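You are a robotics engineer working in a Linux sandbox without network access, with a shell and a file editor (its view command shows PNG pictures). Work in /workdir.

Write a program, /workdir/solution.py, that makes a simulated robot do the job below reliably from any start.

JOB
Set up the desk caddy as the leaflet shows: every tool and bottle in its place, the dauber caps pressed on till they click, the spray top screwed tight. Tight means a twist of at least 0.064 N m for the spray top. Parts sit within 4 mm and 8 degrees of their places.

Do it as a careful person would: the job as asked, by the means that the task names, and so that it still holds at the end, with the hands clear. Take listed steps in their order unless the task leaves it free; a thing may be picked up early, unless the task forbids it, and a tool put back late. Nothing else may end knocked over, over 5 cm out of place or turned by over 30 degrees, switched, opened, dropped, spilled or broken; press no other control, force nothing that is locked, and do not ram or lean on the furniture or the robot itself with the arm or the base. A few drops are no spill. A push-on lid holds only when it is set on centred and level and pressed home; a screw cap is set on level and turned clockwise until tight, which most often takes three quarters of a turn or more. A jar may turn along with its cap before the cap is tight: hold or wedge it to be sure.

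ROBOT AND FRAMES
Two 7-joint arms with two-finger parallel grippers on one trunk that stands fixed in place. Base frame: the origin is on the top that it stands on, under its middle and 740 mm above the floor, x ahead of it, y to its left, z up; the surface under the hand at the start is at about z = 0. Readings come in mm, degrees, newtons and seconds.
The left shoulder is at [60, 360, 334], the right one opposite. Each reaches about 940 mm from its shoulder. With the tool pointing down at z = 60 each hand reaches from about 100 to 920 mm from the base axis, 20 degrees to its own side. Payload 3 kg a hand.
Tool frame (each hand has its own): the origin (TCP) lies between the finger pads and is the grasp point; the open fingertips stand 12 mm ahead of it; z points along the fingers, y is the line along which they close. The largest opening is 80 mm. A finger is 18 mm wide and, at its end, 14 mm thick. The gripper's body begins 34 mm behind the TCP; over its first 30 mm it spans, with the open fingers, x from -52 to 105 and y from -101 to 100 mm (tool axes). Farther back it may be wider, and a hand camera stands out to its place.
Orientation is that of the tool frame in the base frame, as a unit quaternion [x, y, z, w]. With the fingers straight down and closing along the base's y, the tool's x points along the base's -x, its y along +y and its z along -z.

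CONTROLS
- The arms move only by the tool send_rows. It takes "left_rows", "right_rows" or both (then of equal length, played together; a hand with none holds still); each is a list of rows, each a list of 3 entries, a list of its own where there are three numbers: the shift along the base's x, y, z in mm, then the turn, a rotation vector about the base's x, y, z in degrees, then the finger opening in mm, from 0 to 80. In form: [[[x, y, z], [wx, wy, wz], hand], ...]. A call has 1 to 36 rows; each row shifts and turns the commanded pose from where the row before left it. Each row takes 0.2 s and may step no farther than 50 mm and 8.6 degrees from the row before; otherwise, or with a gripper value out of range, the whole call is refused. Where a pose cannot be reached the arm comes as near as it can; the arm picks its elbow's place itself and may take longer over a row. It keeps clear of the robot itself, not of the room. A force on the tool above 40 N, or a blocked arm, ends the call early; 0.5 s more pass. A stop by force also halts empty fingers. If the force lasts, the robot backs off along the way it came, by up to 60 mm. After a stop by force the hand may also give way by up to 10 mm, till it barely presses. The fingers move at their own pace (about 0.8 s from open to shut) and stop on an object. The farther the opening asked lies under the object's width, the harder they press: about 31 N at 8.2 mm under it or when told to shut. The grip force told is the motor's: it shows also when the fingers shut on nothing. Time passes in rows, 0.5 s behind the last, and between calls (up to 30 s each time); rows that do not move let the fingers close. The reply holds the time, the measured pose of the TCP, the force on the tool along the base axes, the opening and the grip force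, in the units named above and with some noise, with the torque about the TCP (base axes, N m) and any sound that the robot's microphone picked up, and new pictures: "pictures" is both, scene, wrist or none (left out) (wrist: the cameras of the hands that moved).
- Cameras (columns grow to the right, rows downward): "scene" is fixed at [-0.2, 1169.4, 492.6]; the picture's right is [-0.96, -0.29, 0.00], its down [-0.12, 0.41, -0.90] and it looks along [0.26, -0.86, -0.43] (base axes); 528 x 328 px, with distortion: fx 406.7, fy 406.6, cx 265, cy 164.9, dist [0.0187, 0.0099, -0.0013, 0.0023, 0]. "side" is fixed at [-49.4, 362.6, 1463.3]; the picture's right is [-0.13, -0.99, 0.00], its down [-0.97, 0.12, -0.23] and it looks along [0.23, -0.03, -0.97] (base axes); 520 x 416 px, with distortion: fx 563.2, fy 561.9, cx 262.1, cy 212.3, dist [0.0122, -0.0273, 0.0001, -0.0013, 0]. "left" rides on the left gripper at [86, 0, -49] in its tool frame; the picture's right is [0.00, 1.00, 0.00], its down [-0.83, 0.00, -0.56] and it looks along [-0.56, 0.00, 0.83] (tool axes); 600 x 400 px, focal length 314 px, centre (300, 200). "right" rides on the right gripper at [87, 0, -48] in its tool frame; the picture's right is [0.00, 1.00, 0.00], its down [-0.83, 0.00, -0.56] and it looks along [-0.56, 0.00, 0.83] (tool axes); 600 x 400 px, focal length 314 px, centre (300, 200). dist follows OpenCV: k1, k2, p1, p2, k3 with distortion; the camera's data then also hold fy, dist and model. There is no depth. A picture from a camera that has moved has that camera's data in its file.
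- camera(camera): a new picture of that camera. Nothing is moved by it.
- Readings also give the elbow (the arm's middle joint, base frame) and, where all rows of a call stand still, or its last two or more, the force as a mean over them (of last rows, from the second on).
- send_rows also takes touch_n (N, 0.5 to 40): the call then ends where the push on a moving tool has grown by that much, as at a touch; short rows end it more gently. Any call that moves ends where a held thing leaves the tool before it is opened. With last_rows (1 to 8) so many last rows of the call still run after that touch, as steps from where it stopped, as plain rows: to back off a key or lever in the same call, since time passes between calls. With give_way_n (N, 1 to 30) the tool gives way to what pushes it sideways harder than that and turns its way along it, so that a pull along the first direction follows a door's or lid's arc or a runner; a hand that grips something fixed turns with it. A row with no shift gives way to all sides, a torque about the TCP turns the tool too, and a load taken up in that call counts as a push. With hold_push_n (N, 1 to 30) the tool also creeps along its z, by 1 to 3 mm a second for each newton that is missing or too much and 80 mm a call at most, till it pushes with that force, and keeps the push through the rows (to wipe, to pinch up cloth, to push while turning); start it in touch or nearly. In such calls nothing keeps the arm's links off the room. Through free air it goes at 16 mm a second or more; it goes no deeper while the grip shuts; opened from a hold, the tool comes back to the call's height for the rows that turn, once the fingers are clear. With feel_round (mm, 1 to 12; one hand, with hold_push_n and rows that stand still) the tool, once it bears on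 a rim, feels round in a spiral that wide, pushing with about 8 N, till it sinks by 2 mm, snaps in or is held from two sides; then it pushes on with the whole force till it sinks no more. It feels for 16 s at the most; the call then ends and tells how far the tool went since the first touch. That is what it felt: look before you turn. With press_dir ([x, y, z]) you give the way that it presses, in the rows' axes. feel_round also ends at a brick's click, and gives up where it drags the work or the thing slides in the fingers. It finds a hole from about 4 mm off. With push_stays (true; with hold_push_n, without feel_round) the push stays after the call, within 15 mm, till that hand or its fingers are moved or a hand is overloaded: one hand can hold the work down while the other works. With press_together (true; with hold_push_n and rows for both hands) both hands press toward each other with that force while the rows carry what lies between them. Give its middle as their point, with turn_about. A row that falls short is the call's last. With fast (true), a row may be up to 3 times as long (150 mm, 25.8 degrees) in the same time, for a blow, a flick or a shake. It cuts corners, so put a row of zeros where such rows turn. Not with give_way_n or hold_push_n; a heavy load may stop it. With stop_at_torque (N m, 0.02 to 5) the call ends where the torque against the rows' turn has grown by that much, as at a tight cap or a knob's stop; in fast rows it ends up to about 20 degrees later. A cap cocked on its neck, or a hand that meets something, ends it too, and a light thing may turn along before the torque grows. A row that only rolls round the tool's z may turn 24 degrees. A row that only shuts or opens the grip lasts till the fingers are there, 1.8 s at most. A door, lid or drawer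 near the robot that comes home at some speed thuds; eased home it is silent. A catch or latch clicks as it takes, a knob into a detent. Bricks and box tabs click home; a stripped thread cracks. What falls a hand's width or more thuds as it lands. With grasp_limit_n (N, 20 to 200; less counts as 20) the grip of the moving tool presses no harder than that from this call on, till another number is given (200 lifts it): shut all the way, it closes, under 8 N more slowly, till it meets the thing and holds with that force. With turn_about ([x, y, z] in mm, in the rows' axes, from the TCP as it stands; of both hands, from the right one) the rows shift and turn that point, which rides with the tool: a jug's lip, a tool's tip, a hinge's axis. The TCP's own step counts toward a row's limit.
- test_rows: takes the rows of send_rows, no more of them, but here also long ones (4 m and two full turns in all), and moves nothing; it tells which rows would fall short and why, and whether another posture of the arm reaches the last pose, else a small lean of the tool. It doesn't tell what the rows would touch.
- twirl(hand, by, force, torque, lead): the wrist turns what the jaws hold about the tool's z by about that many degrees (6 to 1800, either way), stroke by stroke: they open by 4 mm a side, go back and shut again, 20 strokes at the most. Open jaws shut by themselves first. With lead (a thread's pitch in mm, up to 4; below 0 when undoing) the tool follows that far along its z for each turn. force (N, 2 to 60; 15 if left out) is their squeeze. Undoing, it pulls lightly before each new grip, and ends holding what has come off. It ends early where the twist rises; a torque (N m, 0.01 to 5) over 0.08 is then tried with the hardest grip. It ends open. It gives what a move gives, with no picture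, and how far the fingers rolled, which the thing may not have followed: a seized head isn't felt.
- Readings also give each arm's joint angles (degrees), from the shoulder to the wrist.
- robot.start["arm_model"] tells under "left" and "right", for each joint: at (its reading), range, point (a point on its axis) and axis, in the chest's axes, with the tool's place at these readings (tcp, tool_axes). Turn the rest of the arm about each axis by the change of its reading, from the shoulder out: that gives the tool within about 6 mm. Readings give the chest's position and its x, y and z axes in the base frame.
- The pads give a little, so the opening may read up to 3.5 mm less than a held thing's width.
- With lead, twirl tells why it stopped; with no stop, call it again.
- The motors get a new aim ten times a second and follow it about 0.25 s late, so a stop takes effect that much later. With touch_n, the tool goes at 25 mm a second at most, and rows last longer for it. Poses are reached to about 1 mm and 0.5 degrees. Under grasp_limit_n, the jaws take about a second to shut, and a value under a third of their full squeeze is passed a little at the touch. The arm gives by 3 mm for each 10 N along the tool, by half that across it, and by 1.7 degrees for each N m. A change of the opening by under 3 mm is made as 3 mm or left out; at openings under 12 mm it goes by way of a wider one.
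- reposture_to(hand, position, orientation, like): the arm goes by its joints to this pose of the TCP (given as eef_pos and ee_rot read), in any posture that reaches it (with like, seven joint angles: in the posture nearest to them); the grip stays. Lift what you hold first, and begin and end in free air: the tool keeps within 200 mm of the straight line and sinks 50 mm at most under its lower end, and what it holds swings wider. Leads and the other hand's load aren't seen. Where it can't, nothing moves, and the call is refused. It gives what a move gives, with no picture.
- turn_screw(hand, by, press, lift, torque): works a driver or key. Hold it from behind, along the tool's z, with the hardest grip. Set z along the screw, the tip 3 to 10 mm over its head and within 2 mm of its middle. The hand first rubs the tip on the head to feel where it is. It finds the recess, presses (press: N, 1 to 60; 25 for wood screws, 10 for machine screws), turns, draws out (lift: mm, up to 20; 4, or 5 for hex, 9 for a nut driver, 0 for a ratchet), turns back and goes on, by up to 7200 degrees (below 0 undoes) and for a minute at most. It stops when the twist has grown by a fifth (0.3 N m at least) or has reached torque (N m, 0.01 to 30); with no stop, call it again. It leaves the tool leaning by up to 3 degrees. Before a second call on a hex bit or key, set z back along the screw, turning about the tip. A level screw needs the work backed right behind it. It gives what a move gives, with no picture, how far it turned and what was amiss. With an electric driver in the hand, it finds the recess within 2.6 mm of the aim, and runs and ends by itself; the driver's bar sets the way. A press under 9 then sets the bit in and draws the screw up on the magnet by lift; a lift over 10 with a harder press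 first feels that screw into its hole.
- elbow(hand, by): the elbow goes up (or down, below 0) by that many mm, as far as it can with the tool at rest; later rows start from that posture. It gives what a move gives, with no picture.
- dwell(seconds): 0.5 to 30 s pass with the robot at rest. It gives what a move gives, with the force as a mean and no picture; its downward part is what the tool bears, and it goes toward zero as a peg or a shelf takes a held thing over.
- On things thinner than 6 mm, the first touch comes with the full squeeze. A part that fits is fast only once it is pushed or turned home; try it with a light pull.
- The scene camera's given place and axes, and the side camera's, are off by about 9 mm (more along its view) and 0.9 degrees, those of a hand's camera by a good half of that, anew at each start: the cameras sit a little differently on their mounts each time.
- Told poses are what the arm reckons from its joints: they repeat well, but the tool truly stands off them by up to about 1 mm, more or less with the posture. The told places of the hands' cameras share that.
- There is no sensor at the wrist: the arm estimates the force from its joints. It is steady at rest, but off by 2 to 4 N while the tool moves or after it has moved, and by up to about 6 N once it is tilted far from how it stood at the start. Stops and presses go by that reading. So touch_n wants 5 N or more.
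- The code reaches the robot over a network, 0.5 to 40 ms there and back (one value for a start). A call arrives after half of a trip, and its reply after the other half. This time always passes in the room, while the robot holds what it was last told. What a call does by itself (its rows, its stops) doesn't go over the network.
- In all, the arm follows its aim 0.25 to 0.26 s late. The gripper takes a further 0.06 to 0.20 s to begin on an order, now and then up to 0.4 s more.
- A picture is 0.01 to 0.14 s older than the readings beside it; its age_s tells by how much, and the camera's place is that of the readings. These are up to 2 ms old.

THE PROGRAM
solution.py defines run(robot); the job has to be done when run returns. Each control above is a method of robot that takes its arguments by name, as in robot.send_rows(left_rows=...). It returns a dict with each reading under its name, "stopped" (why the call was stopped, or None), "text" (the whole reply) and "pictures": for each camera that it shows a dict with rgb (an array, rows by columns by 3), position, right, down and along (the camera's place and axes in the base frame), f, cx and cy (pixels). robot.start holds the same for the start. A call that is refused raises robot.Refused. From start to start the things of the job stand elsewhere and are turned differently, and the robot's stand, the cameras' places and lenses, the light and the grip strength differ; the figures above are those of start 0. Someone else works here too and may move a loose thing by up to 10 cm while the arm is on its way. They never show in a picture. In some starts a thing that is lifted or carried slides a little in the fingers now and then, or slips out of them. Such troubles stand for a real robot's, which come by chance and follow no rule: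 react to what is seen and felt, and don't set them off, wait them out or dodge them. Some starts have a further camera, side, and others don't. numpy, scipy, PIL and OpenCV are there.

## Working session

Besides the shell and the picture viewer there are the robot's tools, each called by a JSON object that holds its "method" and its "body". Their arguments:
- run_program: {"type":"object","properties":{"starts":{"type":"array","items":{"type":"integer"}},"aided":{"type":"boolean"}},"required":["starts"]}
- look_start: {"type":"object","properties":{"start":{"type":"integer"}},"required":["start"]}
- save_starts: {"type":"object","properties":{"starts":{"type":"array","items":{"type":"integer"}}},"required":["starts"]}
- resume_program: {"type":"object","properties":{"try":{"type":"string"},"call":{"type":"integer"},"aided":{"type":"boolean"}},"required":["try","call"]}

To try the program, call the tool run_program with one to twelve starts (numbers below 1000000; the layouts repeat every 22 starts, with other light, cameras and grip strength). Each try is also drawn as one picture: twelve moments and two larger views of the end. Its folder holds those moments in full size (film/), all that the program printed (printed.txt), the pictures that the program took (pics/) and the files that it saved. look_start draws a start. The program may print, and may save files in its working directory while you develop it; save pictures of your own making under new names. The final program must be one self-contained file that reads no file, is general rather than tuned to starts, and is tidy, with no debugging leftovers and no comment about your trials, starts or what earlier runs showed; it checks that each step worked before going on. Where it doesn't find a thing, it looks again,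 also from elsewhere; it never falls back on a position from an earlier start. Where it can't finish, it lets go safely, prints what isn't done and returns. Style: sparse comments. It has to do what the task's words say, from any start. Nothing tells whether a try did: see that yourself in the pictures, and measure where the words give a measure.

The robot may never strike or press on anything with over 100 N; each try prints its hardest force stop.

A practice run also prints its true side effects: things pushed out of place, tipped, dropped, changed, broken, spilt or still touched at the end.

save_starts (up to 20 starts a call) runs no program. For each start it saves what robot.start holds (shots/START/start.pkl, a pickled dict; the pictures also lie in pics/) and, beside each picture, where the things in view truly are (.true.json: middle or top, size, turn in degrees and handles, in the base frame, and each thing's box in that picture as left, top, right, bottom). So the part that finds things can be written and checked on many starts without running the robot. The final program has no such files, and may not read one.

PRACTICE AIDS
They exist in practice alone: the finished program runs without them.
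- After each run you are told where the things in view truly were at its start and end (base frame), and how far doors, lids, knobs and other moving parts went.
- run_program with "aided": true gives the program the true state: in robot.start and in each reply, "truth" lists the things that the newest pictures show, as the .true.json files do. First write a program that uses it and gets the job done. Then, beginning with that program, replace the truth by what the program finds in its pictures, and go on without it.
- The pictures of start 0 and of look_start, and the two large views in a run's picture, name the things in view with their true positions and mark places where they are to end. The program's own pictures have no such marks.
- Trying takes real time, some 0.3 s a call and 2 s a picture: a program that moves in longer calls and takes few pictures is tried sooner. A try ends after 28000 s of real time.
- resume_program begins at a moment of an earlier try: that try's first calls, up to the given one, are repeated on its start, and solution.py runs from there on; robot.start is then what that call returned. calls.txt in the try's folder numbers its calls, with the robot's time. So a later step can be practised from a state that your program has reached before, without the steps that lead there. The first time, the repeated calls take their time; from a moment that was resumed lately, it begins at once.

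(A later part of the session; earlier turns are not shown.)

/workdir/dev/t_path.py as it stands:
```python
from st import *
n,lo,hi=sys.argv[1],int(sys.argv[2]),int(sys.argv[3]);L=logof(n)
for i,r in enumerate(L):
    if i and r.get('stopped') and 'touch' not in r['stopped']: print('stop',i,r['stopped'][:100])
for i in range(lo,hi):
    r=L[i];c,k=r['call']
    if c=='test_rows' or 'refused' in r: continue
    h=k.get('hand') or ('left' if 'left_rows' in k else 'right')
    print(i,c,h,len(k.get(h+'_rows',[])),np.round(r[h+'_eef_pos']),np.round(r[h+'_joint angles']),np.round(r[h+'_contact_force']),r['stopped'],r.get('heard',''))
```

```bash
cd /workdir && awk '$1>=640 && $1<=935' runs/053_start604/trace.txt | cut -c1-170 | grep -v "travel" | head -170
```

```text
640 t1013   sight spray top [0.2 1.2 0. ] -0.0 0.59
640 t1013   screw (True, array([0.11, 0.11, 0.07, 0.1 , 0.09, 0.11, 0.18, 0.18, 0.2 ]))
640 t1013 take dome brush right s38 b30 y0 c14.1 at [21.6 97.8  0. ] y-0.0 t0
643 t1023   sight dome brush [ 0.4 -0.3  0. ] 0.0 0.46
645 t1026   feel False left [ 0.2 -0.1  0.2] F[-0. -1.  0.]
647 t1029   hold [-0.  0. -0.] [-0.  0.  0.] like 0.87 own w 50.4  
647 t1029 put_down dome brush right [220. -20.   0.] y0.0 t0
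657 t1071 !! dome brush: it slipped out of the right hand
660 t1078 seek dome brush
666 t1094   find dome brush [321.3  -9.7   0. ] y-0.0 t0 0.39
666 t1094   find dome brush [303.7   3.4  16.9] y37.7 t72 0.31
666 t1094   find dome brush [157.5 217.5  30. ] y-0.0 t0 0.15
666 t1094   find dome brush [179.8 177.2  46.9] y-173.7 t72 0.12
666 t1094   find dome brush None 0.00
666 t1094   find dome brush None 0.00
666 t1094   find dome brush None 0.00
666 t1094   find dome brush [152.1 192.5  30.9] y-175.3 t72 0.13
666 t1094   find dome brush None 0.00
666 t1094   find dome brush None 0.00
666 t1094   seek [321.3  -9.7   0. ] y-0.0 t0
666 t1094 take dome brush left s41 b45 y0 c11.4 at [321.3  -9.7   0. ] y-0.0 t0
675 t1118   sight dome brush [-0.1 -0.9  0. ] 0.0 0.32
675 t1118   find dome brush [313.5 -14.6   0. ] y-0.0 t0 0.18
675 t1118   find dome brush [340.  -16.5  16.9] y-108.3 t72 0.27
675 t1118   find dome brush None 0.00
675 t1118   find dome brush None 0.00
675 t1118   find dome brush None 0.00
675 t1118   find dome brush None 0.00
675 t1118   find dome brush None 0.00
675 t1118   find dome brush None 0.00
675 t1118   find dome brush None 0.00
675 t1118   find dome brush None 0.00
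675 t1118   sight dome brush [-0.1 -0.9  0. ] 0.0 0.32
677 t1122   feel False left [0.8 0.5 0.4] F[1. 0. 2.]
679 t1125   hold [-0.2 -0.   0. ] [0. 0. 0.] like 0.74 own w 50.0  
679 t1125 insert dome brush left s41 b45 y45 c4.1
682 t1130   hold [-0.4 -0.   0. ] [0.  0.1 0. ] like 0.75 own w 50.0  
682 t1130   sight caddy [-0.3  0.5  0. ] -0.3 0.86
682 t1130   aim [  0.3   1.  -48.5] [ 0.1 -0.2 -0. ] True
683 t1134   feel False left [ 0.3 -0.4  0.5] F[ 1. -1. -1.]
684 t1136   feel True left [ 0.2 -0.1 20.6] F[1. 2. 1.]
686 t1154   feel True left [-0.2  0.4 19.5] F[ 2. -1.  1.]
687 t1155 !! dome brush: it won't go in
687 t1155 insert dome brush left s41 b45 y45 c4.0
707 t1192   hold [ 0.3  0.2 -0.8] [ 0.  -0.1  0. ] like 0.62 wit2 w 50.2  
707 t1192   sight caddy [-4.7 -2.1  0. ] 1.9 0.71
707 t1192   aim [ -8.2  -4.5 -46.2] [ 0.1  0.1 -0. ] False
708 t1196   feel False left [0.2 0.3 0.5] F[1. 2. 1.]
709 t1198   feel True left [-0.2  0.  16.7] F[-1.  1.  0.]
711 t1215   feel True left [-0.5 -0.2 15.5] F[ 1. -0.  1.]
712 t1217 !! dome brush: it won't go in
712 t1217 insert dome brush left s42 b45 y45 c5.4
728 t1251   hold [ 0.4 -0.1 -0. ] [-0.   0.1 -0. ] like 0.48 wit2 w 50.2  
728 t1251   sight caddy [-3.4 -3.6  0. ] 1.3 0.61
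728 t1251   aim [ -6.2  -5.6 -48.2] [ 0.1 -0.1  0. ] False
729 t1255   feel False left [-0.2  0.2  0.7] F[-1.  0.  0.]
730 t1256   feel True left [ 0.3 -0.3 16.4] F[0. 1. 3.]
732 t1275   feel True left [ 0.2  0.9 13.4] F[ 1. -0.  1.]
733 t1276 !! dome brush: it won't go in
733 t1276 put_down dome brush left [192.9 -20.   16.9] y90.0 t72
743 t1317   hold [ 0. -0.  0.] [ 0. -0.  0.] like 0.42 own w 50.2  
744 t1320   feel True left [ 0.3 -0.7  8.6] F[-0.  1.  1.]
746 t1323   sight dome brush [ 1.3 -0.4  0. ] -0.5 0.10
746 t1323   find dome brush [155.9 -17.2   0. ] y0.0 t0 0.19
746 t1323   find dome brush [226.2 -27.1  16.9] y-98.9 t72 0.20
746 t1323   find dome brush None 0.00
746 t1323   find dome brush None 0.00
746 t1323   find dome brush None 0.00
746 t1323   find dome brush None 0.00
746 t1323   find dome brush None 0.00
746 t1323   find dome brush None 0.00
746 t1323   find dome brush None 0.00
746 t1323   find dome brush None 0.00
746 t1323   sight dome brush [ 1.3 -0.4  0. ] -0.5 0.10
746 t1323 seek dome brush
752 t1339   find dome brush [237.6 -12.9   0. ] y0.0 t0 0.46
752 t1339   find dome brush [255.3   3.2  16.9] y-54.0 t72 0.40
752 t1339   find dome brush [152.5 213.1  30. ] y0.0 t0 0.12
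752 t1339   find dome brush [187.3 235.7  46.9] y-47.0 t72 0.17
752 t1339   find dome brush [136.  215.8  20. ] y-0.0 t0 0.11
752 t1339   find dome brush [404.7 156.2  36.9] y-75.2 t72 0.21
752 t1339   find dome brush [149.1 126.9  14. ] y-0.0 t0 0.03
752 t1339   find dome brush [394.6 143.6  30.9] y-114.7 t72 0.21
752 t1339   find dome brush [370.4 155.1   6. ] y-0.0 t0 0.18
752 t1339   find dome brush [393.8 136.4  22.9] y-121.4 t72 0.18
752 t1339   seek [237.6 -12.9   0. ] y0.0 t0
752 t1339 take dome brush left s38 b0 y0 c16.0 at [237.6 -12.9   0. ] y0.0 t0
755 t1354   sight dome brush [1.3 2.2 0. ] -0.0 0.23
755 t1354   find dome brush [240.1 -13.6   0. ] y0.0 t0 0.23
755 t1354   find dome brush [262.9 -11.4  16.9] y-84.9 t72 0.21
755 t1354   find dome brush None 0.00
755 t1354   find dome brush None 0.00
755 t1354   find dome brush None 0.00
755 t1354   find dome brush None 0.00
755 t1354   find dome brush None 0.00
755 t1354   find dome brush None 0.00
755 t1354   find dome brush None 0.00
755 t1354   find dome brush None 0.00
755 t1354   sight dome brush [1.3 2.2 0. ] -0.0 0.23
757 t1358   feel False left [0.1 0.  0.6] F[0. 3. 0.]
759 t1361   hold [-0.  -0.  -0.1] [ 0. -0.  0.] like 0.50 own w 50.2  
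759 t1361 put_down dome brush left [240. -20.   0.] y0.0 t0
762 t1396   hold [-0.   0.  -0.1] [-0. -0.  0.] like 0.50 own w 50.2  
763 t1399   feel True left [ 0.2 -0.5  4.7] F[-0.  2.  2.]
765 t1402   sight dome brush [0.1 0.7 0. ] 0.0 0.14
765 t1402   find dome brush [237.9 -16.    0. ] y-0.0 t0 0.29
765 t1402   find dome brush [222.1 -34.2  16.9] y132.8 t72 0.26
765 t1402   find dome brush None 0.00
765 t1402   find dome brush None 0.00
765 t1402   find dome brush None 0.00
765 t1402   find dome brush None 0.00
765 t1402   find dome brush None 0.00
765 t1402   find dome brush None 0.00
765 t1402   find dome brush None 0.00
765 t1402   find dome brush None 0.00
765 t1402   sight dome brush [0.1 0.7 0. ] 0.0 0.14
765 t1402 seek dome brush
771 t1415   find dome brush [235.2 -18.    0. ] y-0.0 t0 0.39
771 t1415   find dome brush [232.6   8.3  16.9] y-5.2 t72 0.41
771 t1415   find dome brush [136.8 215.7  30. ] y-0.0 t0 0.24
771 t1415   find dome brush [116.1 210.   46.9] y71.0 t72 0.20
771 t1415   find dome brush [136.7 212.5  20. ] y-0.0 t0 0.14
771 t1415   find dome brush [148.8 175.   36.9] y178.3 t72 0.12
771 t1415   find dome brush [127.5 219.5  14. ] y-0.0 t0 0.15
771 t1415   find dome brush [114.  189.5  30.9] y135.9 t72 0.12
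771 t1415   find dome brush [144.6 201.3   6. ] y0.0 t0 0.13
771 t1415   find dome brush [405.7 146.5  22.9] y-72.4 t72 0.11
771 t1415   seek [235.2 -18.    0. ] y-0.0 t0
771 t1415 take dome brush left s38 b0 y0 c20.0 at [235.2 -18.    0. ] y-0.0 t0
774 t1431   sight dome brush [1.8 0.8 0. ] -0.0 0.19
774 t1431   find dome brush [257.  -18.9   0. ] y0.0 t0 0.17
774 t1431   find dome brush [237.4   9.4  16.9] y-17.6 t72 0.27
774 t1431   find dome brush None 0.00
774 t1431   find dome brush None 0.00
774 t1431   find dome brush None 0.00
774 t1431   find dome brush None 0.00
774 t1431   find dome brush None 0.00
774 t1431   find dome brush None 0.00
774 t1431   find dome brush None 0.00
774 t1431   find dome brush None 0.00
774 t1431   sight dome brush [1.8 0.8 0. ] -0.0 0.19
776 t1435   feel False left [-0.1 -0.3  0.4] F[0. 2. 1.]
777 t1436 !! dome brush: the left hand shut to 36 mm, not 52
779 t1438 seek dome brush
785 t1451   sight dome brush [-2.5  1.1  0. ] -0.0 0.32
785 t1451   find dome brush [226.9 -17.6   0. ] y0.0 t0 0.42
785 t1451   find dome brush [243.8  -0.2  16.9] y-52.6 t72 0.37
785 t1451   find dome brush [151.3 202.6  30. ] y-0.0 t0 0.22
785 t1451   find dome brush [112.6 215.8  46.9] y66.6 t72 0.22
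785 t1451   find dome brush [142.4 202.6  20. ] y-0.0 t0 0.17
785 t1451   find dome brush [123.8 186.8  36.9] y110.1 t72 0.17
785 t1451   find dome brush [152.4 193.   14. ] y0.0 t0 0.12
785 t1451   find dome brush [138.7 183.   30.9] y-175.6 t72 0.17
785 t1451   find dome brush None 0.00
785 t1451   find dome brush [157.2 185.4  22.9] y-169.9 t72 0.10
785 t1451   sight dome brush [-2.5  1.1  0. ] -0.0 0.32
785 t1451   seek [226.9 -17.6   0. ] y0.0 t0
785 t1451 take dome brush left s38 b0 y0 c20.0 at [226.9 -17.6   0. ] y0.0 t0
792 t1471   sight dome brush [2.2 0.2 0. ] 0.0 0.22
792 t1471   find dome brush [229.2 -17.4   0. ] y-0.0 t0 0.30
792 t1471   find dome brush [234.6   0.5  16.9] y-22.2 t72 0.21
792 t1471   find dome brush None 0.00
792 t1471   find dome brush None 0.00
792 t1471   find dome brush None 0.00
792 t1471   find dome brush None 0.00
792 t1471   find dome brush None 0.00
792 t1471   find dome brush None 0.00
792 t1471   find dome brush None 0.00
792 t1471   find dome brush None 0.00
792 t1471   sight dome brush [2.2 0.2 0. ] 0.0 0.22
```

```bash
cd /workdir && export OMP_NUM_THREADS=1 && python dev/sv.py 4 1.6/380 053_start604:661-707:dome && python dev/t_path.py 053_start604 679 690
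```

```text
stop 111 stopped in row 10 (right hand): the force on the tool changed by as much as was asked; the commanded
stop 130 stopped in row 9 (right hand): the force on the tool changed by as much as was asked; the commanded 
stop 144 stopped in row 10 (right hand): the force on the tool changed by as much as was asked; the commanded
stop 158 stopped in row 9 (right hand): the force on the tool changed by as much as was asked; the commanded 
stop 244 stopped in row 4 (right hand): the force on the tool changed by as much as was asked; the commanded 
stop 245 stopped in row 10 (right hand): it sank and bears again, or is held from two sides; the commanded po
stop 246 stopped in row 3 (right hand): the force on the tool changed by as much as was asked; the commanded 
stop 252 stopped in row 11 (right hand): the force on the tool changed by as much as was asked; the commanded
stop 278 stopped in row 5 (right hand): the force on the tool changed by as much as was asked; the commanded 
stop 279 stopped in row 10 (right hand): it sank and bears again, or is held from two sides; the commanded po
stop 280 stopped in row 3 (right hand): the force on the tool changed by as much as was asked; the commanded 
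stop 286 stopped in row 10 (right hand): the force on the tool changed by as much as was asked; the commanded
stop 304 stopped in row 5 (right hand): the force on the tool changed by as much as was asked; the commanded 
stop 305 stopped in row 10 (right hand): it sank and bears again, or is held from two sides; the commanded po
stop 306 stopped in row 3 (right hand): the force on the tool changed by as much as was asked; the commanded 
stop 312 stopped in row 11 (right hand): the force on the tool changed by as much as was asked; the commanded
stop 351 stopped in row 10 (right hand): the force on the tool changed by as much as was asked; the commanded
stop 373 stopped in row 10 (right hand): the force on the tool changed by as much as was asked; the commanded
stop 387 stopped in row 10 (right hand): the force on the tool changed by as much as was asked; the commanded
stop 403 stopped in row 15 (right hand): the force on the tool changed by as much as was asked; the commanded
stop 422 stopped in row 4 (right hand): the force on the tool changed by as much as was asked; the commanded 
stop 657 stopped in row 16 (right hand): the held thing left the tool; the commanded pose is now the measured
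stop 684 stopped in row 3 (left hand): the force on the tool changed by as much as was asked; the commanded p
stop 686 stopped in row 2 (left hand): the force on the tool changed by as much as was asked; the commanded p
stop 709 stopped in row 4 (left hand): the force on the tool changed by as much as was asked; the commanded p
stop 711 stopped in row 2 (left hand): the force on the tool changed by as much as was asked; the commanded p
stop 730 stopped in row 4 (left hand): the force on the tool changed by as much as was asked; the commanded p
stop 732 stopped in row 3 (left hand): the force on the tool changed by as much as was asked; the commanded p
stop 744 stopped in row 13 (left hand): the force on the tool changed by as much as was asked; the commanded 
stop 763 stopped in row 14 (left hand): the force on the tool changed by as much as was asked; the commanded 
stop 828 stopped in row 15 (left hand): the force on the tool changed by as much as was asked; the commanded 
stop 855 stopped in row 17 (left hand): the force on the tool changed by as much as was asked; the commanded 
stop 868 stopped in row 16 (left hand): the force on the tool changed by as much as was asked; the commanded 
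stop 891 stopped in row 5 (left hand): the force on the tool changed by as much as was asked; the commanded p
stop 893 stopped in row 2 (left hand): the force on the tool changed by as much as was asked; the commanded p
stop 905 stopped in row 15 (left hand): the force on the tool changed by as much as was asked; the commanded 
stop 919 stopped in row 14 (left hand): the force on the tool changed by as much as was asked; the commanded 
stop 932 stopped in row 15 (left hand): the force on the tool changed by as much as was asked; the commanded 
stop 945 stopped in row 15 (left hand): the force on the tool changed by as much as was asked; the commanded 
stop 958 stopped in row 15 (left hand): the force on the tool changed by as much as was asked; the commanded 
stop 971 stopped in row 15 (left hand): the force on the tool changed by as much as was asked; the commanded 
stop 984 stopped in row 15 (left hand): the force on the tool changed by as much as was asked; the commanded 
stop 997 stopped in row 15 (left hand): the force on the tool changed by as much as was asked; the commanded 
stop 1010 stopped in row 14 (left hand): the force on the tool changed by as much as was asked; the commanded 
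stop 1023 stopped in row 15 (left hand): the force on the tool changed by as much as was asked; the commanded 
stop 1036 stopped in row 15 (left hand): the force on the tool changed by as much as was asked; the commanded 
stop 1049 stopped in row 16 (left hand): the force on the tool changed by as much as was asked; the commanded 
stop 1062 stopped in row 16 (left hand): the force on the tool changed by as much as was asked; the commanded 
stop 1075 stopped in row 15 (left hand): the force on the tool changed by as much as was asked; the commanded 
stop 1088 stopped in row 15 (left hand): the force on the tool changed by as much as was asked; the commanded 
stop 1101 stopped in row 14 (left hand): the force on the tool changed by as much as was asked; the commanded 
stop 1144 stopped in row 9 (right hand): the force on the tool changed by as much as was asked; the commanded 
stop 1199 stopped in row 17 (left hand): the force on the tool changed by as much as was asked; the commanded 
stop 1221 stopped in row 16 (left hand): the force on the tool changed by as much as was asked; the commanded 
stop 1279 stopped in row 18 (right hand): the force on the tool changed by as much as was asked; the commanded
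stop 1342 stopped in row 3 (right hand): the force on the tool changed by as much as was asked; the commanded 
stop 1345 stopped in row 10 (right hand): the force on the tool changed by as much as was asked; the commanded
stop 1381 stopped in row 14 (left hand): the force on the tool changed by as much as was asked; the commanded 
stop 1394 stopped in row 20 (left hand): the force on the tool changed by as much as was asked; the commanded 
stop 1407 stopped in row 15 (left hand): the force on the tool changed by as much as was asked; the commanded 
stop 1463 stopped in row 10 (right hand): the force on the tool changed by as much as was asked; the commanded
stop 1500 stopped in row 16 (right hand): the force on the tool changed by as much as was asked; the commanded
stop 1513 stopped in row 15 (right hand): the force on the tool changed by as much as was asked; the commanded
stop 1526 stopped in row 15 (right hand): the force on the tool changed by as much as was asked; the commanded
stop 1535 stopped in row 6 (right hand): the held thing left the tool; the commanded pose is now the measured 
679 send_rows left 6 [323.  -8.  77.] [ -6.  29.  48. 141.  46.  34.  41.] [ 1. -0. -2.] None 
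681 send_rows left 19 [214. 391.  95.] [-48.  -5.  24. 170.  19.  59.   4.] [0. 1. 1.] None 
682 send_rows left 2 [214. 391.  95.] [-48.  -5.  24. 170.  19.  59.   4.] [-0.  1.  1.] None 
683 send_rows left 16 [215. 392.  67.] [-48.   3.  24. 170.  16.  52.   5.] [ 1. -1. -1.] None 
684 send_rows left 10 [215. 392.  62.] [-49.   5.  23. 169.  16.  51.   5.] [1. 2. 1.] stopped in row 3 (left hand): the force on the tool changed by as much as was asked; the commanded pose now lies on the row's line, as far along as the tool got 
685 send_rows left 10 [204. 388.  61.] [-47.   4.  22. 171.  17.  50.   5.] [ 5. -1.  6.] None 
686 send_rows left 8 [204. 388.  61.] [-47.   4.  22. 171.  17.  50.   5.] [ 2. -1.  1.] stopped in row 2 (left hand): the force on the tool changed by as much as was asked; the commanded pose now lies on the row's line, as far along as the tool got 
687 send_rows left 4 [203. 388.  95.] [-46.  -6.  22. 172.  19.  59.   4.] [-0.  3. -1.] None 
689 send_rows left 34 [214. 393.  94.] [-45.  -5.  20. 170.  18.  59.   4.] [ 0.  1. -1.] None 
```

View /workdir/view/a.png

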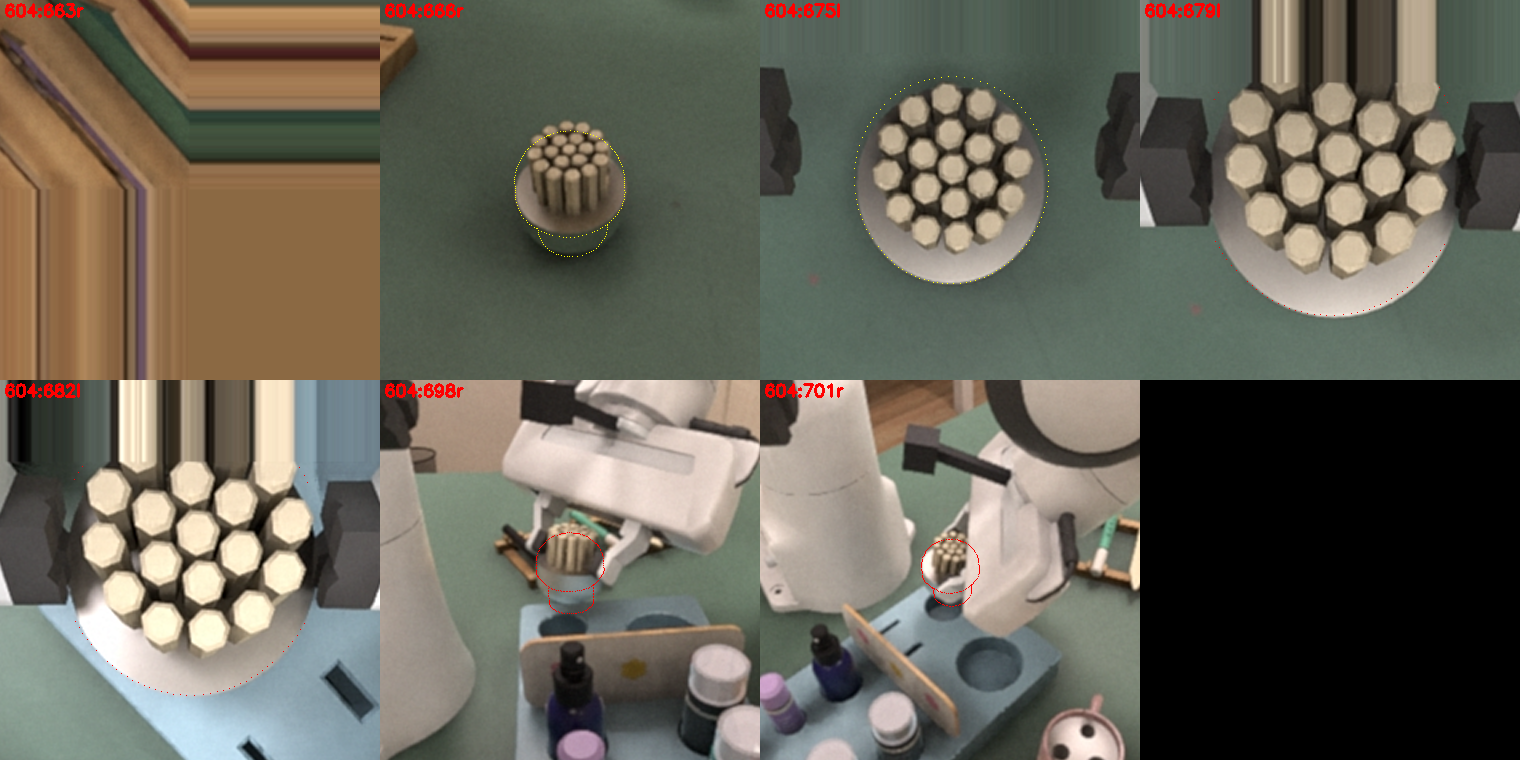

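```bash
cd /workdir && cat src/20_shapes.py
```

```text
# ---------------------------------------------------------------- shapes

# mean, then the lower triangle of the spread, of (log red/green, log blue/green, log brightness) over the table's
COLOURS = {
    "table": (0.00, 0.00, -0.10, 0.028, 0.008, 0.021, 0.018, 0.038, 0.280),
    "blue": (0.03, 0.16, 0.37, 0.030, -0.002, 0.023, 0.039, 0.015, 0.224),
    "shade": (-0.02, 0.19, -0.26, 0.084, -0.028, 0.026, 0.288, -0.040, 0.314),
    "wood": (0.37, -0.21, 0.04, 0.051, -0.047, 0.050, 0.026, 0.173, 0.338),
    "white": (0.19, 0.12, 0.58, 0.024, 0.003, 0.025, 0.040, 0.047, 0.125),
    "black": (0.16, 0.07, -1.11, 0.076, 0.015, 0.052, -0.012, 0.041, 0.462),
    "teal": (-0.48, 0.08, -0.50, 0.262, 0.008, 0.044, 0.157, 0.045, 0.221),
    "pink": (0.64, 0.22, -0.18, 0.102, 0.023, 0.038, -0.012, 0.037, 0.228),
    "navy": (0.07, 0.69, -1.03, 0.126, 0.043, 0.211, 0.194, -0.102, 0.257),
    "lilac": (0.31, 0.35, -0.01, 0.051, 0.049, 0.070, -0.008, -0.240, 0.316),
    "slate": (0.16, 0.30, -0.35, 0.057, 0.011, 0.026, 0.008, 0.056, 0.163),
    "red": (0.55, 0.09, 0.03, 0.266, 0.023, 0.028, -0.206, 0.075, 0.245),
    "pale": (0.26, 0.05, -0.03, 0.042, -0.004, 0.036, 0.017, -0.010, 0.231),
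    "rose": (0.34, 0.08, 0.16, 0.042, 0.004, 0.027, -0.024, 0.096, 0.209),
    "steel": (0.21, 0.02, 0.25, 0.038, -0.009, 0.036, 0.000, 0.116, 0.260),
    "cream": (0.25, -0.16, 0.48, 0.055, -0.040, 0.039, -0.040, 0.011, 0.157),
    "mint": (-0.22, -0.05, 0.12, 0.064, 0.014, 0.025, 0.036, 0.116, 0.166),
    "denim": (0.07, 0.28, -0.17, 0.042, -0.029, 0.046, -0.006, 0.073, 0.219),
    "card": (0.21, 0.05, 0.23, 0.035, -0.003, 0.033, 0.022, -0.003, 0.249),
    "ply": (0.32, -0.14, 0.35, 0.040, -0.036, 0.039, -0.021, 0.060, 0.185),
    "frost": (0.15, 0.10, 0.14, 0.039, 0.019, 0.028, 0.093, 0.073, 0.140),
    "straw": (0.24, -0.06, 0.21, 0.036, -0.009, 0.025, 0.038, 0.102, 0.206),
    "tan": (0.18, -0.07, -0.50, 0.075, -0.012, 0.045, 0.000, 0.150, 0.340),
    "mirror": (0.05, -0.03, -0.23, 0.075, 0.014, 0.041, 0.120, 0.059, 0.150),
    "hair": (0.16, 0.06, -0.97, 0.105, 0.036, 0.033, -0.322, 0.076, 0.531),
    "chrome": (0.20, 0.01, -0.00, 0.056, -0.036, 0.062, 0.027, 0.102, 0.255),
    "ivory": (0.21, -0.01, 0.49, 0.042, -0.038, 0.047, -0.035, 0.102, 0.213),
    "glaze": (0.17, 0.07, -0.12, 0.098, 0.019, 0.049, 0.063, 0.020, 0.280),
    "bore": (0.23, 0.05, -0.25, 0.026, -0.001, 0.024, -0.049, 0.210, 0.322),
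}
COLOUR = {name: k for k, name in enumerate([*COLOURS, "any"])}
RAGGED = [COLOUR[name] for name in ("red", "hair")]
# what each colour turns into where its surface mirrors the desk
DOWNCAST = np.array([COLOUR[{"steel": "mirror", "straw": "tan"}.get(name, name)] for name in COLOUR])


def as_seen(colours, facing, normal_up, eye_up):
    """The colours of surfaces, by how squarely they face the eye and how steeply they and the way to the eye rise."""
    return np.where(2 * facing * normal_up - eye_up < -0.35, DOWNCAST[colours], colours)


def spread_along(counts):
    """Owner of each of sum(counts) samples, and its share of the way along that owner."""
    owner = np.repeat(np.arange(len(counts)), counts)
    return owner, (np.arange(len(owner)) - np.repeat(np.cumsum(counts) - counts, counts) + 0.5) / counts[owner]


class Part:
    """A solid swept along its z from rows of (half width, height, colour from there on); round if it has no depth."""

    def __init__(self, rows, depth=None, corner=0.3, at=Pose(), hollow=False, rim=None):
        self.half, self.z = np.array([row[:2] for row in rows], float).T
        self.depth, self.at, self.hollow = depth, at, hollow
        if not hollow:
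            rows = [(0, rows[0][1], rows[0][2]), *rows, (0, rows[-1][1], rows[-1][2])]
        else:
            rows = [(0, rows[0][1], rows[0][2]), *rows, (rows[-1][0] + 0.2, *rows[-1][1:])]
        half, z = np.array([row[:2] for row in rows], float).T[..., None]
        if depth is None:
            a = np.radians(np.arange(0, 360, 9))
            x, y, facing = half * np.cos(a), half * np.sin(a), a + np.radians(4.5)
        else:
            arc = np.linspace(0, 90, 6) if corner > 1 else np.array([45.0])
            a = np.radians(np.concatenate([arc + quarter for quarter in (0, 90, 180, 270)]))
            side = np.repeat([(1, 1), (-1, 1), (-1, -1), (1, -1)], len(arc), 0).T
            r = np.minimum(half, corner if corner > 1 else 0)
            x, y = side[0] * (half - r) + r * np.cos(a), side[1] * (depth - r) + r * np.sin(a)
            facing = a + (np.roll(a, -1) - a) % (2 * np.pi) / 2
        corners = np.dstack([x, y, z + 0 * x])
        out = np.c_[np.cos(facing), np.sin(facing), 0 * facing]
        rise, flare = np.diff(z, axis=0), (np.diff(corners, axis=0) * out).sum(2)
        flare = np.where(rise == 0, np.diff(half, axis=0), flare)
        normals = unit(out * rise[..., None] - UP * flare[..., None]) * (-1 if hollow else 1)
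        self.corners, self.normals = at(corners), normals @ at.R.T
        self.colours = np.array([COLOUR[row[2]] for row in rows[:-1]])[:, None] + np.zeros(len(facing), int)
        if rim:
            self.colours[abs(normals[..., 1]) < 0.9] = COLOUR[rim]

    def placed(self, pose):
        part = copy.copy(self)
        part.at, part.corners, part.normals = pose @ self.at, pose(self.corners), self.normals @ pose.R.T
        return part

    def holds(self, points, margin=0.0):
        x, y, z = np.moveaxis(self.at.inv()(points), -1, 0)
        half = np.interp(z, self.z, self.half) + margin
        across = np.hypot(x, y) < half if self.depth is None else (abs(x) < half) & (abs(y) < self.depth + margin)
        return across & (z > self.z[0] - margin) & (z < self.z[-1] + margin + 1.1 * self.hollow)

    def faces(self, step):
        """Points over the surface, with normals, colours and the area that each stands for."""
        after = np.roll(self.corners, -1, 1)
        a, b, c, d = (v.reshape(-1, 3) for v in (self.corners[:-1], after[:-1], self.corners[1:], after[1:]))
        wide = np.maximum(1, np.ceil(np.maximum(norm(b - a), norm(d - c)) / step)).astype(int)
        tall = np.maximum(1, np.ceil(np.maximum(norm(c - a), norm(d - b)) / step)).astype(int)
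        quad, u = spread_along(wide)
        low, high = (a[quad] + u[:, None] * (b - a)[quad]), (c[quad] + u[:, None] * (d - c)[quad])
        strip, v = spread_along(tall[quad])
        quad = quad[strip]
        area = norm(np.cross(d - a, c - b)) / (2 * wide * tall)
        return (low[strip] + v[:, None] * (high - low)[strip], self.normals.reshape(-1, 3)[quad],
                self.colours.ravel()[quad], area[quad])

    def edges(self, step, rng):
        """Points along the mesh's edges, with their direction and the normals and colours on both sides."""
        V, N, C = self.corners, self.normals, self.colours
        middle = (V[:-1] + V[1:] + np.roll(V[:-1] + V[1:], -1, 1)) / 4
        rings = V[1:-1], np.roll(V, -1, 1)[1:-1], N[:-1], N[1:], middle[1:] - middle[:-1]
        seams = V[:-1], V[1:], np.roll(N, 1, 1), N, middle - np.roll(middle, 1, 1)
        a, b, n1, n2, across = (np.vstack([p.reshape(-1, 3), q.reshape(-1, 3)]) for p, q in zip(rings, seams))
        c1, c2 = np.r_[C[:-1].ravel(), C.ravel()], np.r_[C[1:].ravel(), C.ravel()]
        bulging = ((n2 - n1) * across).sum(1) > 1e-6
        k, share = spread_along((norm(b - a) / step + rng.random(len(a))).astype(int) * (bulging | (c1 != c2)))
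        return a[k] + share[:, None] * (b - a)[k], unit(b - a)[k], n1[k], n2[k], c1[k], c2[k], bulging[k]


def hole(x, y, rows, **shape):
    return Part(rows, at=Pose((x, y, 0)), hollow=True, **shape)


def block(half_x, half_y, low, high, colour, x=0.0, y=0.0, **shape):
    return Part([(half_x, low, colour), (half_x, high, colour)], half_y, at=Pose((x, y, 0)), **shape)


class Shape:
    """A thing's form and colours. rests: the tilts about its x at which it can stand or lie."""

    def __init__(self, *parts, rests=(0,), order=0, grain=None, yaws=(0, 360)):
        rng = np.random.default_rng(0)
        self.parts, self.rests, self.order, self.yaws = parts, rests, order, yaws
        self.corners = np.vstack([part.corners.reshape(-1, 3) for part in parts])
        self.size = np.ptp(self.corners, axis=0)
        self.grain = grain or float(np.clip(np.sort(self.size)[1] / 5, 3, 14))
        self.height = self.corners[:, 2].max()
        self.centre = UP * self.height / 2
        self.reach = norm(self.corners - self.centre).max()
        P, N, C, area = (np.concatenate(v) for v in zip(*(part.faces(1.6) for part in parts)))
        bare = ~self.holds(P + 0.3 * N) & self.holds(P - 0.3 * N, 0.2)
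        self.points = P[bare]
        k = rng.choice(len(P), 400, p=area * bare / (area * bare).sum())
        self.skin = P[k], N[k], C[k]
        self.colour = np.bincount(C[k], 1.05 + N[k, 2]).argmax()
        step = np.clip(self.reach / 40, 1.5, 5)
        edges = [np.concatenate(v) for v in zip(*(part.edges(step, rng) for part in parts))]
        P, _, n1, n2, c1, c2, bulging = edges
        out = unit(n1 + n2)
        bare = ~self.holds(P + 0.6 * out) & self.holds(P - 0.6 * out, 0.3)
        self.edges = [v[bare & ~np.isin(c1, RAGGED) & ~np.isin(c2, RAGGED)] for v in edges]
        halo = P + out * np.clip(self.reach / 15, 3, 8)
        share = bare * bulging * ~self.holds(halo, 2) * (0.3 + norm(n1 - n2))
        k = rng.choice(len(P), 400, p=share / share.sum())
        self.halo = halo[k], n1[k], n2[k], c1[k]

    def holds(self, points, margin=0.0):
        solid = np.any([part.holds(points, margin) for part in self.parts if not part.hollow], 0)
        return solid & ~np.any([part.holds(points, -margin) for part in self.parts if part.hollow], 0)

    def resting(self, tilt, floor=0.0):
        """Its pose at that tilt on a level floor, with its centre over the origin."""
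        R = rx(tilt)
        return Pose((*-(R @ self.centre)[:2], floor - (self.corners @ R[2]).min()), R)


def dauber_shape(body):
    return Shape(Part([(15, 0, "glaze"), (17, 2, "glaze"), (17, 8, body), (17, 53.6, "glaze"), (17, 57, body),
                       (17, 63, body), (13.2, 65, body), (13.2, 71.5, body), (12, 72, "slate"), (11.5, 74, "slate"),
                       (8.4, 78, "slate")]), rests=(0, 90))


def rod(start, end, radius, colour):
    along = np.subtract(end, start)
    return Part([(radius, 0, colour), (radius, norm(along), colour)], at=Pose(start, aligned(UP, unit(along))))


def well(x, y, radius):
    return hole(x, y, [(radius, FLOOR, "shade"), (radius, 29, "blue")])


def slot(x, y, half_x, half_y):
    return hole(x, y, [(half_x, FLOOR, "shade"), (half_x, 29, "blue")], depth=half_y)


# The leaflet's plan of the caddy: x runs towards the bottles, y to the back.
FLOOR = 6.0
WELLS = {"black dauber": (16, 42, 17.9), "teal dauber": (66, 42, 17.9), "pink dauber": (116, 42, 17.9),
         "spritz bottle": (16, -40, 17.9), "mister": (66, -40, 11.9), "scrubber": (116, -40, 16.4),
         "dome brush": (-108, -43, 20), "cup": (-91, 36, 30)}
SLOTS = {"divider": (-20, 0, 1.7, 55.4), "ruler": (-52, -60, 11.4, 1.8), "creaser": (-52, -24, 9.3, 2.8)}
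CUP_HOLES = {"glue pen": (7.55, -13.05, 6.4), "detail brush": (-15.05, 0, 5.6), "mop brush": (7.55, 13.05, 7.1)}
HANDLE = Shape(*(rod(a, b, 3.6, "rose") for a, b in pairwise(
    [(-28, 0, 67), (-43, 0, 67), (-49, 0, 61), (-49, 0, 44), (-43, 0, 38), (-28, 0, 37)])))

SHAPES = {
    "caddy": Shape(block(145.9, 77.9, 0, 29.7, "blue", corner=8),
                   *(well(*w) for w in WELLS.values()), *(slot(*s) for s in SLOTS.values()), order=1),
    "leaflet": Shape(Part([(210, 0, "any"), (210, 300, "any")], 1), rests=(-30,), order=1, yaws=(-135, -45)),
    "pedestal": Shape(Part([(72, 0, "white"), (70, 100, "white"), (60, 145, "white"), (62, 400, "white")]),
                      block(80, 94, 0, 22, "white", -75), block(75, 72, 0, 100, "white", -75)),
    "keep-out": Shape(Part([(95, 0, "any"), (95, 135, "any"), (78, 165, "any")])),
    "mast": Shape(Part([(50, 0, "black"), (50, 50, "black"), (40, 50, "black"), (40, 90, "black")]),
                  block(68, 27, 88, 107, "black", 3), rod((-20, 0, 100), (-190, 0, 800), 24, "black")),
    "holder": Shape(block(68.5, 19.5, 0, 20, "wood", corner=4), order=2),
    "rack": Shape(*(block(108, 5, 0, 14, "wood", y=y) for y in (-45, 45)),
                  *(block(5, 45, 0, 6, "wood", x=x) for x in (-93, 93)),
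                  *(block(2, 6, 14, 20, "wood", x + dx, y) for x in (-88, 0, 90) for dx in (-12, 12) for y in (-45, 45)),
                  order=2),
    "divider": Shape(Part([(54.8, 0, "card"), (54.8, 25, "card"), (69, 25, "card"), (72, 27, "card"), (72, 70, "card"),
                           (69, 77, "card"), (62, 80, "card")], 1.5, rim="ply"), rests=(0, 90), order=2),
    "black dauber": dauber_shape("black"),
    "teal dauber": dauber_shape("teal"),
    "pink dauber": dauber_shape("pink"),
    "cap": Shape(Part([(16, 0, "frost"), (16.1, 17.6, "white"), (14.2, 19, "white")]), rests=(0, 90)),
    "spritz bottle": Shape(Part([(14.8, 0, "navy"), (16.8, 2, "navy"), (16.8, 54, "navy"), (15.2, 60.8, "navy"),
                                 (7.2, 67, "navy"), (7.1, 78.7, "navy")]), rests=(0, 90)),
    "mister": Shape(Part([(9.3, 0, "glaze"), (11, 2, "glaze"), (11, 8, "lilac"), (11, 56, "glaze"), (11, 61, "lilac"),
                          (11, 79, "lilac"), (8.3, 82, "lilac")]), rests=(0, 90)),
    "scrubber": Shape(Part([(13.8, 0, "pale"), (15.6, 2, "pale"), (15.6, 43, "red"), (17, 52, "red"), (15, 59, "red"),
                            (8, 62, "red")]), rests=(0, 90)),
    "spray top": Shape(Part([(11.2, 0, "black"), (11.2, 14.6, "black"), (9.5, 16, "black"), (7.3, 16, "black"),
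                             (6.7, 33, "black"), (5.5, 34, "black")]), rests=(105, 0)),
    "dome brush": Shape(Part([(17.8, 0, "straw"), (18, 23, "steel"), (22.3, 23, "steel"), (26.1, 29, "steel"),
                              (25.3, 40, "steel"), (22.8, 46, "steel"), (17, 52, "steel"), (9, 56, "steel"),
                              (2, 57, "steel")]), rests=(0, 72)),
    "cup": Shape(Part([(26, 0, "rose"), (28.5, 3, "rose"), (29.3, 7.5, "glaze"), (29.4, 26.7, "rose"),
                       (28.7, 70, "rose"), (27.5, 78.3, "rose")]),
                 hole(0, 0, [(25.7, 70, "white"), (25.8, 70, "rose"), (25.8, 78.2, "rose")]),
                 *(hole(x, y, [(r, 6, "bore"), (r, 70, "white")]) for x, y, r in CUP_HOLES.values()),
                 *HANDLE.parts, rests=(0, 90, -90), order=1),
    "glue pen": Shape(Part([(3, 0, "mint"), (5.6, 3, "mint"), (5.6, 86, "white"), (5.6, 120, "white"),
                            (4, 122, "white")]), rests=(90,)),
    "detail brush": Shape(Part([(3, 0, "denim"), (4.8, 3, "denim"), (4.6, 110, "chrome"), (3.5, 130, "hair"),
                                (1, 145, "hair")]), rests=(90,)),
    "mop brush": Shape(Part([(4, 0, "black"), (6, 3, "black"), (6, 112.7, "chrome"), (6.5, 130, "hair"), (11.5, 150, "hair"),
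                             (8, 164, "hair")]), rests=(90,)),
    "ruler": Shape(Part([(9, 0, "cream"), (11, 2, "cream"), (11, 148, "cream"), (9, 150, "cream")], 1.5),
                   rests=(-90,), order=2),
    "creaser": Shape(Part([(7, 0, "ivory"), (9, 2, "ivory"), (9, 100, "ivory"), (6, 116, "ivory"), (1, 130, "ivory")], 2.5),
                     rests=(-90,), order=2),
}

# How things lie on their stands before the job.
STANDS = {
    "rack": {name: Pose((x, -65, z), rx(-90)) for name, x, z in (
        ("mop brush", 91, 20), ("ruler", 46, 15.5), ("glue pen", 1, 19.6), ("creaser", -42, 16.5),
        ("detail brush", -87, 18.8))},
    "holder": {"divider": Pose((0, 0, 4))},
}
LOADED = {stand: Shape(*SHAPES[stand].parts, *(part.placed(pose) for name, pose in load.items()
                                               for part in SHAPES[name].parts), order=1, grain=6)
          for stand, load in STANDS.items()}

# Where everything belongs, in the leaflet's order, and how deep it goes in there.
Seat = namedtuple("Seat", "host place depth")
DAUBERS = ("black dauber", "teal dauber", "pink dauber")
CAPS = ("first cap", "second cap", "third cap")
CAP_OVER = Pose(UP * SHAPES["cap"].height, rx(180))


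def in_caddy(*names):
    return {name: Seat("caddy", flat_pose(*{**WELLS, **SLOTS}[name][:2], FLOOR, 90 * (name == "divider")), 24)
            for name in names}


SEATS = {
    **in_caddy("divider", *DAUBERS),
    **{cap: Seat(dauber, Pose((0, 0, 65.5)), 13) for cap, dauber in zip(CAPS, DAUBERS)},
    **in_caddy("spritz bottle", "mister", "scrubber"),
    "spray top": Seat("spritz bottle", Pose((0, 0, 73.5)), 6),
    **in_caddy("dome brush", "cup"),
    **{name: Seat("cup", Pose((x, y, 6)), 72) for name, (x, y, _) in CUP_HOLES.items()},
    **in_caddy("creaser", "ruler"),
}
HOLDER_SEAT = Seat("holder", STANDS["holder"]["divider"], 16)
```

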